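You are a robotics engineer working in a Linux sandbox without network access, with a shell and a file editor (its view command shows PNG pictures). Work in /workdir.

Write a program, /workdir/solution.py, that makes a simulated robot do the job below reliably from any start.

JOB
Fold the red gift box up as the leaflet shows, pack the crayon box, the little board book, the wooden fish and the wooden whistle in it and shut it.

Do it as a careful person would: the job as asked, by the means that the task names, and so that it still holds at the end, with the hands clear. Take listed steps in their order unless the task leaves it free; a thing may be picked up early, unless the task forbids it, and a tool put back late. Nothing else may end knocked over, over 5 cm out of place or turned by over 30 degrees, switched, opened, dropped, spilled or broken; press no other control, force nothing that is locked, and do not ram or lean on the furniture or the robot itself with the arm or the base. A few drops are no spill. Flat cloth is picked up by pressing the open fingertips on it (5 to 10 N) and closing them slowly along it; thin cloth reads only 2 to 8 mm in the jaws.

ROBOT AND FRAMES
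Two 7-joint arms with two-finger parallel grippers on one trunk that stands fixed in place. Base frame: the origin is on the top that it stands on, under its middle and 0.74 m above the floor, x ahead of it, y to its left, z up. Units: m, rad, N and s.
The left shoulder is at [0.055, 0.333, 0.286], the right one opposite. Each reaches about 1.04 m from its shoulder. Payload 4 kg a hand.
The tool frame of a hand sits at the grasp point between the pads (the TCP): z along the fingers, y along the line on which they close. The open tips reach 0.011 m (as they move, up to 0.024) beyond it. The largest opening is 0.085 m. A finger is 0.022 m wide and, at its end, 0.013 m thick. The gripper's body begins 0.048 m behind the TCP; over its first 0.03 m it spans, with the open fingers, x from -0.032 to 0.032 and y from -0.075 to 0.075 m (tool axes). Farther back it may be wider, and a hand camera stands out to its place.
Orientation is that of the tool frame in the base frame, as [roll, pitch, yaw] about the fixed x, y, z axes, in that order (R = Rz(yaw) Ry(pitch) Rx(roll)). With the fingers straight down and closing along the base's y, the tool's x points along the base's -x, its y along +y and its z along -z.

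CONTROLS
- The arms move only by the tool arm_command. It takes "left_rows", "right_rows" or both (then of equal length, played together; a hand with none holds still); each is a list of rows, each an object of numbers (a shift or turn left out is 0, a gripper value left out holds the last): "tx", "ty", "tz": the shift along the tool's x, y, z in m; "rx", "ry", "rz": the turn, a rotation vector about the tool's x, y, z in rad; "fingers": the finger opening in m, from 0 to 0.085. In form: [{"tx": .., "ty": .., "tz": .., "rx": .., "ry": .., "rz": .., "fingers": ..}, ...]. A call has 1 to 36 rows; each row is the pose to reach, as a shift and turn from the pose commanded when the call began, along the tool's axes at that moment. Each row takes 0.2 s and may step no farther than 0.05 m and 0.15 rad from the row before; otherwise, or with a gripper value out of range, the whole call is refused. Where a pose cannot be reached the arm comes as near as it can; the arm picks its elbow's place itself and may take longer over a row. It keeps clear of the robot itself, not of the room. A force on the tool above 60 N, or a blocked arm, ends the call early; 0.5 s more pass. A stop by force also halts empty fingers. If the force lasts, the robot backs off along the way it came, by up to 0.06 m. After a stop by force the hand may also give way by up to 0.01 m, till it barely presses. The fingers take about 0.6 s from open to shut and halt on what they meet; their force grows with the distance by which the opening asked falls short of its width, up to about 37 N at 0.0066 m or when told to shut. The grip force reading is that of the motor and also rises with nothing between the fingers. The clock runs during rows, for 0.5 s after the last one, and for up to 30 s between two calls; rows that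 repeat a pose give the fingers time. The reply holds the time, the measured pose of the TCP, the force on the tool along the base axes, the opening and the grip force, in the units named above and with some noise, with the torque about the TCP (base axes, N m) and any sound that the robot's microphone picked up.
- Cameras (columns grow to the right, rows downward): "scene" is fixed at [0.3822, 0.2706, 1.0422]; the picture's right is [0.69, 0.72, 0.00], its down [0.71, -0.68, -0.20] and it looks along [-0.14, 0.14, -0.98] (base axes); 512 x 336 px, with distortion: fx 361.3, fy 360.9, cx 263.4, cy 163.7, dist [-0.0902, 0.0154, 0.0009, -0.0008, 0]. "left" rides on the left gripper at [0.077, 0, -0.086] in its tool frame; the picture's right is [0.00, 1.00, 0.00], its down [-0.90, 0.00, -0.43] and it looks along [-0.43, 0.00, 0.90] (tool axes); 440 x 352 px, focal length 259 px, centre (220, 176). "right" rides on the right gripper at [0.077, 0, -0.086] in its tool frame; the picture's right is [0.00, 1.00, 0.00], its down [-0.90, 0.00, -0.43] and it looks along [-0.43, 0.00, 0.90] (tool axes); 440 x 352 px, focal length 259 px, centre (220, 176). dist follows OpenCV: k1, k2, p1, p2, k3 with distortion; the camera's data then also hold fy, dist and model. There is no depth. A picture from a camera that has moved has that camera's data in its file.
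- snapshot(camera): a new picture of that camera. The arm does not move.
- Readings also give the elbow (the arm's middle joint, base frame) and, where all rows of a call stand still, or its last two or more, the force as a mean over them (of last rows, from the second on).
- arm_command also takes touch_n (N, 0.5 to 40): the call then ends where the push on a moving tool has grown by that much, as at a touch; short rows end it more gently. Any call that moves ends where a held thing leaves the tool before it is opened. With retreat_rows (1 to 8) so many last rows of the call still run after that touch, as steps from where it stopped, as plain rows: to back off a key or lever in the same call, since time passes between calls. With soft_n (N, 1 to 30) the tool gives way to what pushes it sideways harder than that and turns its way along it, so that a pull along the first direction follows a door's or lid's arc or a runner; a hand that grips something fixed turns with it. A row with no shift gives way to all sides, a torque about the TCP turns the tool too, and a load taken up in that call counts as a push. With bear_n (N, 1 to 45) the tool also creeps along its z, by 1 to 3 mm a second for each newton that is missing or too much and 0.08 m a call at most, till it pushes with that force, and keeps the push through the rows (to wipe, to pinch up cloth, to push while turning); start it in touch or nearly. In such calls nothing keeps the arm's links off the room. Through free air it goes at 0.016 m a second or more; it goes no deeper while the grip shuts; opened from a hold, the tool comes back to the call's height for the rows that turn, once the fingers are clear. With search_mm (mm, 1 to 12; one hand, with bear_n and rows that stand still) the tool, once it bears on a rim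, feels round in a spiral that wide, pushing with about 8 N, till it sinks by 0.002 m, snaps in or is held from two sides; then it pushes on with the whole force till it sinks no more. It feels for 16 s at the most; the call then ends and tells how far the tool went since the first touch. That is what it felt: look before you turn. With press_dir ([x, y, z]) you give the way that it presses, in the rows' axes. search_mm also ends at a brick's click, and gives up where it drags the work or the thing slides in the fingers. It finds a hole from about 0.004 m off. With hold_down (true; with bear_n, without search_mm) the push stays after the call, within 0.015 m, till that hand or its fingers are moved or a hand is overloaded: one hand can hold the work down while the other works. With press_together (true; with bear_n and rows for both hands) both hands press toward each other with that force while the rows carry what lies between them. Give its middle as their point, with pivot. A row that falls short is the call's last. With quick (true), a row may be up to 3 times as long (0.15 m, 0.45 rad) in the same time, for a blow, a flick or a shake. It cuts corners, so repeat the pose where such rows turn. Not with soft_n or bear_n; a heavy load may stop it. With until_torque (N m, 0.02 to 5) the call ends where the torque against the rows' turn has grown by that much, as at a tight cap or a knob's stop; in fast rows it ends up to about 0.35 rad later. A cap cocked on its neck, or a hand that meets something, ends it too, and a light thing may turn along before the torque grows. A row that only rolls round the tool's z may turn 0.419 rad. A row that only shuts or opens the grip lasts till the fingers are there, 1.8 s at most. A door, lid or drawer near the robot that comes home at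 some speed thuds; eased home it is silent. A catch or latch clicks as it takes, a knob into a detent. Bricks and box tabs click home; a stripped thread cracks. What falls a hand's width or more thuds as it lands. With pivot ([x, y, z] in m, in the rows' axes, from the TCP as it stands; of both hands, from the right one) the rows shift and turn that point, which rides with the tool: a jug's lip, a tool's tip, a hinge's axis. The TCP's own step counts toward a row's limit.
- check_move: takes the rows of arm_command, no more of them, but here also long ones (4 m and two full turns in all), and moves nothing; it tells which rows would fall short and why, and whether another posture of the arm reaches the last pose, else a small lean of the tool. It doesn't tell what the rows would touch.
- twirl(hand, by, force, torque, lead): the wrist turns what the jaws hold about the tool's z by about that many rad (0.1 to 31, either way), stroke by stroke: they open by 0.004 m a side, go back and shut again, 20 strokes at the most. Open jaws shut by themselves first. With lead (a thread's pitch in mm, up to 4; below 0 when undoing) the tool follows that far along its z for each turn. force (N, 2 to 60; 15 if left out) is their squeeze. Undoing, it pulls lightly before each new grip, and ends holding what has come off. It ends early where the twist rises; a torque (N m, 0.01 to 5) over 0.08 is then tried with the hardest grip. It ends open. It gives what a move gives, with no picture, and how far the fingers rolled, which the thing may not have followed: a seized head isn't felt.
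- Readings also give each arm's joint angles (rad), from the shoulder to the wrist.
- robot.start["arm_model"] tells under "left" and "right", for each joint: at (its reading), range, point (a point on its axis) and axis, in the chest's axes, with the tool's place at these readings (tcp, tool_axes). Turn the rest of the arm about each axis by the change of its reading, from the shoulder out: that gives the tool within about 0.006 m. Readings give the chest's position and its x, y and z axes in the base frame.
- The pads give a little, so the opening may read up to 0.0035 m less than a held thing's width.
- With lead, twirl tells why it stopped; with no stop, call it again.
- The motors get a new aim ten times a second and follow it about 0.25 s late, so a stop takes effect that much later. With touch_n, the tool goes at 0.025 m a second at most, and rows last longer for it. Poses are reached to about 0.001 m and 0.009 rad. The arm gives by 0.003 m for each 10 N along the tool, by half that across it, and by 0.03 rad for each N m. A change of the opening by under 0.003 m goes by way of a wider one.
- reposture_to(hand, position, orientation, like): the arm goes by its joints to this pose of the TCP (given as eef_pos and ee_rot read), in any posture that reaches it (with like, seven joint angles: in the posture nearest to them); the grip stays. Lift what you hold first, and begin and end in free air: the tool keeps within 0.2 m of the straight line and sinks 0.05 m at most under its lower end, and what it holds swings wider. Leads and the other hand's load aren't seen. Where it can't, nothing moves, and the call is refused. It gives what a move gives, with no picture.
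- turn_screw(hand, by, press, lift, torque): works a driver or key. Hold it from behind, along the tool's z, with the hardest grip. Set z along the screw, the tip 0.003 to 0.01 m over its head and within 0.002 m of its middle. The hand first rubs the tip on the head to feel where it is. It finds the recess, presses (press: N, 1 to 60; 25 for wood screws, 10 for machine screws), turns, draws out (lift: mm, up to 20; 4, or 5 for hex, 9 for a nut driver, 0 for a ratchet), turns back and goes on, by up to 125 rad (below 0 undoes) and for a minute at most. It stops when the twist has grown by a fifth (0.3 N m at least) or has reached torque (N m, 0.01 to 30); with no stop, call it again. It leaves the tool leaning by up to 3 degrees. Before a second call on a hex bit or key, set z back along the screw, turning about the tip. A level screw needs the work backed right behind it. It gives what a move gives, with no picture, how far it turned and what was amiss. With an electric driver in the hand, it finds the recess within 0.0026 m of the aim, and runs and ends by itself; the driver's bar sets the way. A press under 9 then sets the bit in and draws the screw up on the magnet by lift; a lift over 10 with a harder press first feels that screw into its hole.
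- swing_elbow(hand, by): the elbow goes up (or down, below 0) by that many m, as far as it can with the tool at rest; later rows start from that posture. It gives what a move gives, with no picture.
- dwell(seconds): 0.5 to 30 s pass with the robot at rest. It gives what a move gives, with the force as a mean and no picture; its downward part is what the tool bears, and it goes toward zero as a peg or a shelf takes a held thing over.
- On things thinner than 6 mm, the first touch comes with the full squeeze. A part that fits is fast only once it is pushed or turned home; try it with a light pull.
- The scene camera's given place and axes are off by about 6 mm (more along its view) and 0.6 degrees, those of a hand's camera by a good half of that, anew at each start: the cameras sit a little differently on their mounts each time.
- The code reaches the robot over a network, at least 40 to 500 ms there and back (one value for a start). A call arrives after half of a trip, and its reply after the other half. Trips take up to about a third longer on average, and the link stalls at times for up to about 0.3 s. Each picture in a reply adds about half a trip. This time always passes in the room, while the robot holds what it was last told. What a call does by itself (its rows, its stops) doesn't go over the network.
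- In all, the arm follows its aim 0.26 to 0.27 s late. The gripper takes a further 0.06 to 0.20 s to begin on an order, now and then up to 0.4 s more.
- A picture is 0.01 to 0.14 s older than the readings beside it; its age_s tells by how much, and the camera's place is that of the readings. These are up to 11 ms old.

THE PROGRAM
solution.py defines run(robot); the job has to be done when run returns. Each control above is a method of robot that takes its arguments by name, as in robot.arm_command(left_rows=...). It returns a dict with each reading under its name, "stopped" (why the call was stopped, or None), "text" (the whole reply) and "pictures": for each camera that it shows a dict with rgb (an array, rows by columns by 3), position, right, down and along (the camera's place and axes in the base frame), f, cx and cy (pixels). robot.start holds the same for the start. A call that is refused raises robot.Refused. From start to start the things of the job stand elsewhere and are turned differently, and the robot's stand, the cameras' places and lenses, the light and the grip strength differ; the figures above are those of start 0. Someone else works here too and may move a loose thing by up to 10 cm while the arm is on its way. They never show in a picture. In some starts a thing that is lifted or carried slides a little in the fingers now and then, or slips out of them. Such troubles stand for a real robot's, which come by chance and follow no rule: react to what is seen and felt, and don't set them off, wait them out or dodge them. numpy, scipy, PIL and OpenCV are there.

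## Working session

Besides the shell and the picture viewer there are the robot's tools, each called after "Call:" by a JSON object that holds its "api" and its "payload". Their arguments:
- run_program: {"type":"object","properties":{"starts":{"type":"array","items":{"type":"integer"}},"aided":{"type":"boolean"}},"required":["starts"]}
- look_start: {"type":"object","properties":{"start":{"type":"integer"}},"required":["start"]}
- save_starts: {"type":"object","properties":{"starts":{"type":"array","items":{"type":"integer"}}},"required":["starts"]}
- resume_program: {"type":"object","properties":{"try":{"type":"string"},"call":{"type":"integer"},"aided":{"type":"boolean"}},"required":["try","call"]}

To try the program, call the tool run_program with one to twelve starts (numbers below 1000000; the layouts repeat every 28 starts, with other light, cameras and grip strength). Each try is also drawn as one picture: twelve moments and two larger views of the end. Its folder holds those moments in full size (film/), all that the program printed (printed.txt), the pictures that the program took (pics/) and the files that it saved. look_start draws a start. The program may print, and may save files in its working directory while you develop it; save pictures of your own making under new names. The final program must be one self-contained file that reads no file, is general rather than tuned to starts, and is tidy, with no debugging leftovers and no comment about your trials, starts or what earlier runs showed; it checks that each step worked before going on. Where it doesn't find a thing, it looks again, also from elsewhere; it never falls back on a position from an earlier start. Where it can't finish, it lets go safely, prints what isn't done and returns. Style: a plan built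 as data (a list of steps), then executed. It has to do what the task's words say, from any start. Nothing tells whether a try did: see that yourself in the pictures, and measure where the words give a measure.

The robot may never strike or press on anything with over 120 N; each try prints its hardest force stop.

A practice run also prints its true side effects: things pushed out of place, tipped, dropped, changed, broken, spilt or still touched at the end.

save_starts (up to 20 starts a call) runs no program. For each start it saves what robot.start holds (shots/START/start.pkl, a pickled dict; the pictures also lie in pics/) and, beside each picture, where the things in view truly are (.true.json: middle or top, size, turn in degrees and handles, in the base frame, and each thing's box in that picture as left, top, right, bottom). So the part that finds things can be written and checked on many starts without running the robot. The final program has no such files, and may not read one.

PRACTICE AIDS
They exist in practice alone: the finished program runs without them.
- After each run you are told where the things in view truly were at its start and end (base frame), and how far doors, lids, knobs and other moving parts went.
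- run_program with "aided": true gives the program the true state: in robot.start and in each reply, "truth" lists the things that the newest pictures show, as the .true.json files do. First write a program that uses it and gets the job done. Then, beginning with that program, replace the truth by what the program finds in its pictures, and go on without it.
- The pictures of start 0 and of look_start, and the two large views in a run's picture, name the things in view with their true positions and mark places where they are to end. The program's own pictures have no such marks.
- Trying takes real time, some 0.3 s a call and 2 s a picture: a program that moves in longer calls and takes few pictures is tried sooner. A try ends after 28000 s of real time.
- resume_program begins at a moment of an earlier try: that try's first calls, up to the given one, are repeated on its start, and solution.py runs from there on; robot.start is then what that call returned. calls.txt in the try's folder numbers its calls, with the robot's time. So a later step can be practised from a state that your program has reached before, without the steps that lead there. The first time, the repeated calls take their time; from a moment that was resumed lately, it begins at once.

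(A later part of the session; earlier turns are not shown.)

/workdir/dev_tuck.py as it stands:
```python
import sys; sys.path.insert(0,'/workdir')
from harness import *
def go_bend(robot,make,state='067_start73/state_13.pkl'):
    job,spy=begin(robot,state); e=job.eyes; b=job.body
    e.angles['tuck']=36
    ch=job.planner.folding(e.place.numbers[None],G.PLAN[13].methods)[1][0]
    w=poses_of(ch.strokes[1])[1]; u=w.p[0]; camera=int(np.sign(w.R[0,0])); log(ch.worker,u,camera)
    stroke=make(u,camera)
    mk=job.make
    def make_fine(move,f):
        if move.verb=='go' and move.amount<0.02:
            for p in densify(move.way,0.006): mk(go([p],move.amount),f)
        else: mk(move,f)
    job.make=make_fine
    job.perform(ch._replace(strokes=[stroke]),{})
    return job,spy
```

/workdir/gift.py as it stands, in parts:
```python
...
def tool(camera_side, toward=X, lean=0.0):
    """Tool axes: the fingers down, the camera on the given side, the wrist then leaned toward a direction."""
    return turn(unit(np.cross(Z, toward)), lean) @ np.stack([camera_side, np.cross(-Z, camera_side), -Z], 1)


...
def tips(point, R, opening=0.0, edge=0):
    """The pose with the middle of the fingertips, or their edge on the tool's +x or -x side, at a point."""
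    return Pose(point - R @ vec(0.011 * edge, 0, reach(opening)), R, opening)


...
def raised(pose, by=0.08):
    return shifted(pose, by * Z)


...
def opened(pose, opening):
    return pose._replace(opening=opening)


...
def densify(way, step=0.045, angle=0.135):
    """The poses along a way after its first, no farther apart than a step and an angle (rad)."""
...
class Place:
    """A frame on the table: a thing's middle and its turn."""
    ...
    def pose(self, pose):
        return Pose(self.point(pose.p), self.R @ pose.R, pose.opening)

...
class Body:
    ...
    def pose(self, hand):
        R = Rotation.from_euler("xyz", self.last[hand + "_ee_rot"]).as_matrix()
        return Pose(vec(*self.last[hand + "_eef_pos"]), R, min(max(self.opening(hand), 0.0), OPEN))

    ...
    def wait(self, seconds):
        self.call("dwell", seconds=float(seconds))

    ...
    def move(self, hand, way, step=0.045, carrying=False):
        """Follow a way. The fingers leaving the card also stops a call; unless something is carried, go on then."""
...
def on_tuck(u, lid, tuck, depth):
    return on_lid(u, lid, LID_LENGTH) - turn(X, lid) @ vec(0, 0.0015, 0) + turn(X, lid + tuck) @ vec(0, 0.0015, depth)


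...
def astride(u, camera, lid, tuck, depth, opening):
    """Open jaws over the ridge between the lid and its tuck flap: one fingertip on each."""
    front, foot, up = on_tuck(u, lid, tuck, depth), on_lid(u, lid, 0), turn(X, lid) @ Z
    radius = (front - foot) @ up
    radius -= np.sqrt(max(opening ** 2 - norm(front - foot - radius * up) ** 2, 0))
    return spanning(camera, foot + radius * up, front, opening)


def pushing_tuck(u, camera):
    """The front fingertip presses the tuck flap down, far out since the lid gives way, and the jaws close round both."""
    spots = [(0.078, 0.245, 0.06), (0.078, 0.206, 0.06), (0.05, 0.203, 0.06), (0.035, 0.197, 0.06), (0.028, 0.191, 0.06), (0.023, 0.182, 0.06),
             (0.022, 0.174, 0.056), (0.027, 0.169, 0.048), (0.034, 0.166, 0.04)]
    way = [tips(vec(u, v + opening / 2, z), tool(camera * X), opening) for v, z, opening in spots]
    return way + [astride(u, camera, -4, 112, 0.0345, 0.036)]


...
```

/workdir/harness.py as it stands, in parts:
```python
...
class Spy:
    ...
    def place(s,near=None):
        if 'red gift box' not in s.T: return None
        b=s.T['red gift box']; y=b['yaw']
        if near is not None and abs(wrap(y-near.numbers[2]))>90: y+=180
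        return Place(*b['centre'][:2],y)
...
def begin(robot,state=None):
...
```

```bash
cd /workdir; cat $(ls -d runs/* | tail -1)/trace.txt | cut -c1-90 | sed -n '14,50p'
```

```text
[595] l -29 108 217 o60.3 F(0 0 0) Fo(2 0 8)   3.5 1.0 0.3
[596] l -30 107 211 o60.3 F(0 0 0) Fo(3 0 5)   3.5 1.0 0.3
[597] l -30 108 206 o60.3 F(0 1 0) Fo(1 -1 6)   3.5 1.0 0.3
[598] l -30 103 206 o60.3 F(0 -1 0) Fo(2 1 9)   3.5 1.0 0.3
[599] l -30 97 205 o60.3 F(-1 -1 0) Fo(1 0 7)   3.5 1.0 0.3
[600] l -31 90 204 o60.3 F(0 0 1) Fo(2 1 9)   3.5 1.0 0.3
[601] l -30 86 203 o60.3 F(0 0 0) Fo(2 0 5)   3.5 1.0 0.3
[602] l -30 80 203 o60.3 F(0 0 0) Fo(2 1 7)   3.5 1.0 0.3
[603] l -29 75 202 o60.3 F(1 1 0) Fo(1 0 6)   3.5 1.0 0.3
[604] l -31 71 199 o60.3 F(0 0 0) Fo(1 -1 6)   3.5 1.0 0.3
[605] l -30 65 198 o60.3 F(-1 1 0) Fo(2 0 5) l=6 tf=34  3.5 1.0 0.3
[606] l -30 60 194 o60.3 F(0 0 1) Fo(1 0 4) tf=38  3.5 1.0 0.3
[607] l -30 59 191 o60.3 F(-1 1 1) Fo(1 0 6) l=8 tf=41  3.5 1.0 0.3
[608] l -29 55 188 o60.3 F(1 0 4) Fo(0 0 5) l=10 tf=44  3.5 1.0 0.3
[609] l -30 53 186 o61.1 F(1 0 10) Fo(3 0 6) tf=46  3.5 1.0 0.3
[610] l -30 51 179 o58.5 F(-1 0 4) Fo(2 0 7) l=8 tf=50  3.5 1.0 0.3
[611] l -30 49 176 o58.8 F(0 0 5) Fo(2 0 5)   3.5 1.0 0.3
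[612] l -29 50 170 o50.1 F(-1 0 5) Fo(1 0 6) l=10 tf=40  3.5 1.0 0.3
[613] l -29 54 166 o41.4 F(0 2 3) Fo(2 0 5) tf=38  3.5 1.0 0.3
[614] l -30 54 162 o37.1 F(0 2 0) Fo(0 -1 5) l=13 tf=32  3.8 1.9 -0.7
[615] l -30 54 161 o36.8 F(0 2 0) Fo(1 -2 5)   4.8 1.7 -0.7
[616] l -30 54 158 o36.7 F(1 2 0) Fo(2 -1 5) l=11  4.8 1.7 -0.7
[617] l -30 55 155 o36.7 F(-1 1 1) Fo(1 0 6)   5.1 2.6 -0.7
[618] l -31 56 150 o36.7 F(-1 1 0) Fo(0 -2 4)   5.1 2.6 -0.7
[619] l -31 56 149 o36.7 F(0 1 0) Fo(1 0 6)   5.1 2.6 -0.7
[620] l -29 54 160 o40.7 F(-1 3 0) Fo(0 -1 6) tf=30  5.1 2.6 -0.7
[621] l -30 54 164 o40.7 F(1 2 0) Fo(0 -2 5)   5.1 2.6 -0.7
[622] l -30 54 166 o40.7 F(1 3 1) Fo(-1 -2 4) l=13 tf=28  5.1 2.6 -0.7
[623] l -30 53 171 o40.4 F(0 2 0) Fo(1 -2 5)   5.1 2.6 -0.7
[624] l -29 54 178 o40.4 F(0 1 0) Fo(-1 -1 6) l=11 tf=30  5.1 2.6 -0.7
[625] l -30 54 184 o40.4 F(0 1 0) Fo(0 -1 5) l=9  5.1 2.6 -0.7
[626] l -31 55 189 o40.4 F(-1 1 0) Fo(-1 0 6) l=7 tf=32  5.1 2.6 -0.7
[627] l -29 54 195 o40.4 F(1 1 1) Fo(1 -1 7)   5.1 2.6 -0.7
[628] l -30 54 201 o40.4 F(1 0 1) Fo(2 0 5) l=4  5.1 2.6 -0.7
[629] l -31 54 207 o40.4 F(0 0 0) Fo(0 1 6)   5.1 2.6 -0.7
[630] l -29 55 213 o40.4 F(-1 1 1) Fo(-2 0 4) l=2  4.8 1.7 -0.7
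[631] l -30 54 219 o40.4 F(0 0 0) Fo(1 -1 7)   3.8 1.9 -0.7
```

```bash
cd /workdir; for r in runs/06[47]*; do n=$(grep -m1 "STEP 13" $r/log.txt | sed 's/\[\([0-9]*\)\].*/\1/'); [ -n "$n" ] && { m=$(sed -n '/STEP 13/,$p' $r/log.txt | grep -m1 "wait 5" | sed 's/\[\([0-9]*\)\].*/\1/'); echo "$r $(awk -F'[][]' -v m=$m '$2>=m-6 && $2<=m+1' $r/trace.txt | grep -o -E '(bw|l|tf)=-?[0-9]+|^\[[0-9]+\]' | tr '\n' ' ') $(awk -F'[][]' -v m=$m '$2==m' $r/trace.txt | cut -c7-45)"; }; done
```

```text
runs/064_start58 [598] tf=75 [599] l=2 tf=46 [600] tf=37 [601] bw=84 [602] [603] l=10 tf=116 [604] tf=119 [605] l=2 tf=69  r 30 54 153 o36.8 F(1 0 5) Fo(-1 -1 3) 
runs/064_start60 [541] l=-2 tf=75 [542] l=2 tf=46 [543] tf=37 [544] bw=84 [545] [546] l=11 tf=113 [547] tf=115 [548] l=1 tf=67  l -30 53 155 o36.8 F(-1 -1 7) Fo(2 1 0)
runs/064_start64 [557] l=-3 tf=76 [558] l=2 tf=47 [559] tf=37 [560] bw=84 [561] [562] l=10 tf=113 [563] [564] l=2 tf=67  l -31 54 155 o36.7 F(-1 0 7) Fo(0 0 3) 
runs/064_start69 [580] tf=75 [581] l=3 tf=46 [582] l=1 tf=37 [583] bw=84 [584] [585] l=11 tf=117 [586] [587] l=2 tf=69  r 30 55 155 o36.7 F(0 0 8) Fo(0 -1 4)  
runs/064_start72 [559] l=-2 tf=75 [560] l=2 tf=46 [561] tf=36 [562] bw=84 [563] [564] l=10 tf=113 [565] tf=116 [566] l=2 tf=67  r -29 54 155 o37.0 F(1 -1 8) Fo(-1 0 4)
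runs/064_start74 [659] l=-3 tf=76 [660] l=2 tf=47 [661] tf=38 [662] bw=84 [663] [664] l=10 tf=114 [665] tf=116 [666] l=1 tf=68  r 32 54 155 o36.7 F(-1 0 7) Fo(1 0 3) t
runs/067_start62 [643] l=2 tf=48 [644] tf=37 [645] bw=84 [646] [647] [648] l=10 tf=114 [649] [650] l=1 tf=67  r 30 55 154 o36.7 F(0 0 6) Fo(0 0 2)   
runs/067_start73 [563] tf=75 [564] l=2 tf=46 [565] tf=36 [566] bw=84 [567] [568] l=10 tf=110 [569] tf=112 [570] l=2 tf=65  l -31 53 155 o36.9 F(-1 -1 6) Fo(1 0 5)
runs/067_start78 [635] l=1 tf=49 [636] tf=38 [637] bw=84 [638] [640] l=10 tf=118 [641] tf=120 [642] l=1 tf=70  l -30 55 153 o37.1 F(0 -1 8) Fo(-1 0 2)
runs/067_start87 [608] tf=47 l=1 [609] tf=38 [610] bw=84 [612] [613] tf=112 l=9 [614] [615] tf=66 l=1  l -31 54 155 o36.8 F(1 -1 6) Fo(0 0 5) 
```

```bash
cd /workdir; cat >> dev_tuck.py <<'E'
def bend_only(robot,way,fine=True):
    job,spy=begin(robot,'067_start73/state_12.pkl'); e=job.eyes; b=job.body
    e.place=Place(0.3298,0.1031,-164.84); b.aim['left']=opened(b.pose('left'),0.036)
    camera=int(np.sign((e.place.R.T@b.pose('left').R)[0,0])); way=e.place.way(way(-0.03,camera))
    b.move('left',way[:2])
    if fine:
        for p in densify(way[1:],0.007): b.move('left',[p])
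    else: b.move('left',way[2:],0.008)
    b.wait(2)
    return job
def old(u,camera):
    way=[tips(on_tuck(u, -6, tuck, 0.034) + 0.018 * Y, tool(camera * X), 0.036) for tuck in (20,40,60,80,95)]
    return [raised(way[0],0.04)]+way+[astride(u, camera, -4, tuck, depth, 0.036) for tuck, depth in ((112, 0.0345), (120, 0.0335))]
def new(u,camera): return pushing_tuck(u,camera)+[astride(u, camera, -4, 120, 0.0335, 0.036)]
E
cat > solution.py <<'E'
import sys; sys.path.insert(0,'/workdir')
from dev_tuck import *
def run(robot):
    bend_only(robot,old)
E
```

```text
(no output)
```

Call:
{"api": "resume_program", "payload": {"try": "067_start73", "call": 567, "aided": true}}

```text
start 73: the program ran to its end; ended at 1737 s after 15 calls; force stops 0; side effects: gift box front is still touched; gift box lid is still touched; picture: runs/073_start73/film.png
truly, at the start (base frame, m): red gift box middle [0.25, 0.256, 0.002], turned 121.0 degrees; crayon box middle [0.337, 0.764, 0.009], turned -121.0 degrees; red gift box inside top [0.246, 0.254, 0.003], turned 121.0 degrees; little board book middle [0.231, 0.801, 0.009], turned 173.0 degrees; wooden fish middle [0.186, 0.618, 0.009], turned 161.0 degrees; wooden whistle middle [0.281, 0.525, 0.009], turned 70.0 degrees; red gift box left inner wall middle [0.349, 0.09, 0.002], turned to 0.0 degrees (shut 90.0, open 0.0); red gift box left wall top middle [0.332, 0.118, 0.002], turned to 0.0 degrees (shut 90.0, open 0.0); red gift box left outer wall middle [0.315, 0.146, 0.002], turned to -0.0 degrees (shut 90.0, open 0.0); red gift box left front ear middle [0.387, 0.196, 0.002], turned to -0.0 degrees (shut 90.0, open 0.0); red gift box left back ear middle [0.237, 0.107, 0.002], turned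 to 0.0 degrees (shut 90.0, open 0.0); red gift box left lid wing middle [0.154, 0.072, 0.002], turned to 0.0 degrees (shut 90.0, open 0.0); red gift box front wall middle [0.325, 0.301, 0.002], turned to 0.0 degrees (shut 90.0, open 0.0); red gift box back wall middle [0.173, 0.21, 0.002], turned to -0.0 degrees (shut 90.0, open 0.0); red gift box lid middle [0.099, 0.166, 0.002], turned to -0.0 degrees (shut 90.0, open 0.0); red gift box tuck flap middle [0.027, 0.123, 0.002], turned to -0.0 degrees (shut 90.0, open 0.0)
truly, at the end (base frame, m): red gift box middle [0.332, 0.104, 0.002], turned -165.0 degrees; crayon box middle [0.381, 0.114, 0.012], turned -74.0 degrees; red gift box inside top [0.333, 0.1, 0.004], turned -165.0 degrees; little board book middle [0.336, 0.077, 0.012], turned -164.0 degrees; wooden fish middle [0.286, 0.069, 0.012], turned -77.0 degrees; wooden whistle middle [0.294, 0.122, 0.012], turned 16.0 degrees; red gift box lid middle [0.343, 0.063, 0.117], turned to 12.3 degrees (shut 90.0, open 0.0); red gift box front wall middle [0.316, 0.161, 0.031], turned to 89.9 degrees (shut 90.0, open 0.0); red gift box tuck flap middle [0.334, 0.094, 0.191], turned to 31.0 degrees (shut 90.0, open 0.0); red gift box right wall top middle [0.24, 0.079, 0.062], turned to 80.2 degrees (shut 90.0, open 0.0); red gift box right inner wall middle [0.243, 0.08, 0.033], turned to 99.0 degrees (shut 90.0, open 0.0); red gift box right outer wall middle [0.236, 0.078, 0.032], turned to 89.6 degrees (shut 90.0, open 0.0); red gift box right lid wing middle [0.257, 0.061, 0.113], turned to 98.5 degrees (shut 90.0, open 0.0); red gift box back wall middle [0.347, 0.048, 0.032], turned to 91.3 degrees (shut 90.0, open 0.0); red gift box left front ear middle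 [0.414, 0.161, 0.03], turned to 89.5 degrees (shut 90.0, open 0.0); red gift box left back ear middle [0.432, 0.098, 0.03], turned to 89.5 degrees (shut 90.0, open 0.0)
truly, parts that move: red gift box left inner wall turns from 90 (shut) to 0 (open) degrees: 0 at the start, 0 to 109 on the way, 98.3 at the end; red gift box left wall top turns from 90 (shut) to 0 (open) degrees: 0 at the start, 0 to 89.3 on the way, 80.9 at the end; red gift box left outer wall turns from 90 (shut) to 0 (open) degrees: -0 at the start, -0.1 to 90.4 on the way, 89.6 at the end; red gift box left front ear turns from 90 (shut) to 0 (open) degrees: -0 at the start, -25 to 154.9 on the way, 89.5 at the end; red gift box left back ear turns from 90 (shut) to 0 (open) degrees: 0 at the start, -27.8 to 146.7 on the way, 89.5 at the end; red gift box left lid wing turns from 90 (shut) to 0 (open) degrees: 0 at the start, 0 to 158.2 on the way, 93.9 at the end; red gift box front wall turns from 90 (shut) to 0 (open) degrees: 0 at the start, 0 to 145.3 on the way, 89.9 at the end; red gift box back wall turns from 90 (shut) to 0 (open) degrees: -0 at the start, -0 to 148 on the way, 91.3 at the end
```

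```bash
cd /workdir; cat $(ls -d runs/* | tail -1)/trace.txt | cut -c1-130
```

```text
[535] l -32 86 208 o36.2 F(-1 0 0) Fo(-1 3 7) liw=98 lwt=81 low=90 lfe=90 lbe=90 llw=94 fw=89 bw=84 l=2 tf=36 rfe=90 row=90 rwt=81
[536] l -30 80 206 o36.2 F(0 0 1) Fo(-1 2 9) l=4  2.1 -0.7 0.2
[537] l -29 76 202 o36.2 F(-1 0 0) Fo(-2 1 7)   2.1 -0.7 0.2
[538] l -29 71 200 o36.2 F(0 0 1) Fo(-2 2 9) bw=86  2.1 -0.7 0.2
[539] l -30 66 195 o36.2 F(0 1 1) Fo(-1 2 9) l=6 tf=38  2.1 -0.7 0.2
[540] l -30 63 189 o36.2 F(0 1 1) Fo(0 1 6) bw=89  2.1 -0.7 0.2
[541] l -30 61 185 o36.2 F(1 2 1) Fo(-1 2 8) l=8  2.1 -0.7 0.2
[542] l -29 59 181 o36.2 F(-1 0 2) Fo(-1 2 8) bw=91  2.1 -0.7 0.2
[543] l -30 59 177 o36.2 F(0 1 3) Fo(-1 2 8) l=10  2.1 -0.7 0.2
[544] l -30 58 170 o36.2 F(1 1 3) Fo(-1 1 8) l=12  2.1 -0.7 0.2
[545] l -30 57 163 o36.2 F(1 1 0) Fo(-1 1 9) tf=34  2.4 0.3 0.2
[546] l -31 54 158 o36.2 F(0 1 1) Fo(-2 1 8) l=14 tf=31  2.4 0.3 0.2
[547] l -30 55 154 o36.2 F(0 2 1) Fo(-1 0 6)   2.4 0.3 0.2
[548] l -29 54 151 o36.2 F(-1 1 2) Fo(0 -1 6) l=12  2.4 0.3 0.2
[549] l -29 54 151 o36.2 F(1 1 0) Fo(-1 0 8)   2.4 0.3 0.2
```

```bash
cd /workdir; ls; wc -l parts/*
```

```text
__pycache__
aid.py
build.py
card.py
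core.py
dev.py
dev_all.py
dev_tuck.py
ed.py
gift.py
harness.py
kin.py
kinmock.py
lg
mock.py
mont.py
offline.py
parts
parts_062
parts_063
parts_066
pics
runs
shots
sm
solution.py
solution_066.py
start0
strokes.py
t1.py
t10.py
t11.py
t2.py
t3.py
t4.py
t5.py
t6.py
t7.py
t8.py
t9.py
util.py
v
vt.py
  172 parts/1_geometry.py
   96 parts/2_card.py
   88 parts/3_arm.py
  188 parts/4_body.py
  178 parts/5_sight.py
   86 parts/6_room.py
  294 parts/7_strokes.py
  248 parts/8_planner.py
  523 parts/9a_job.py
   50 parts/9b_plan.py
 1923 total
```

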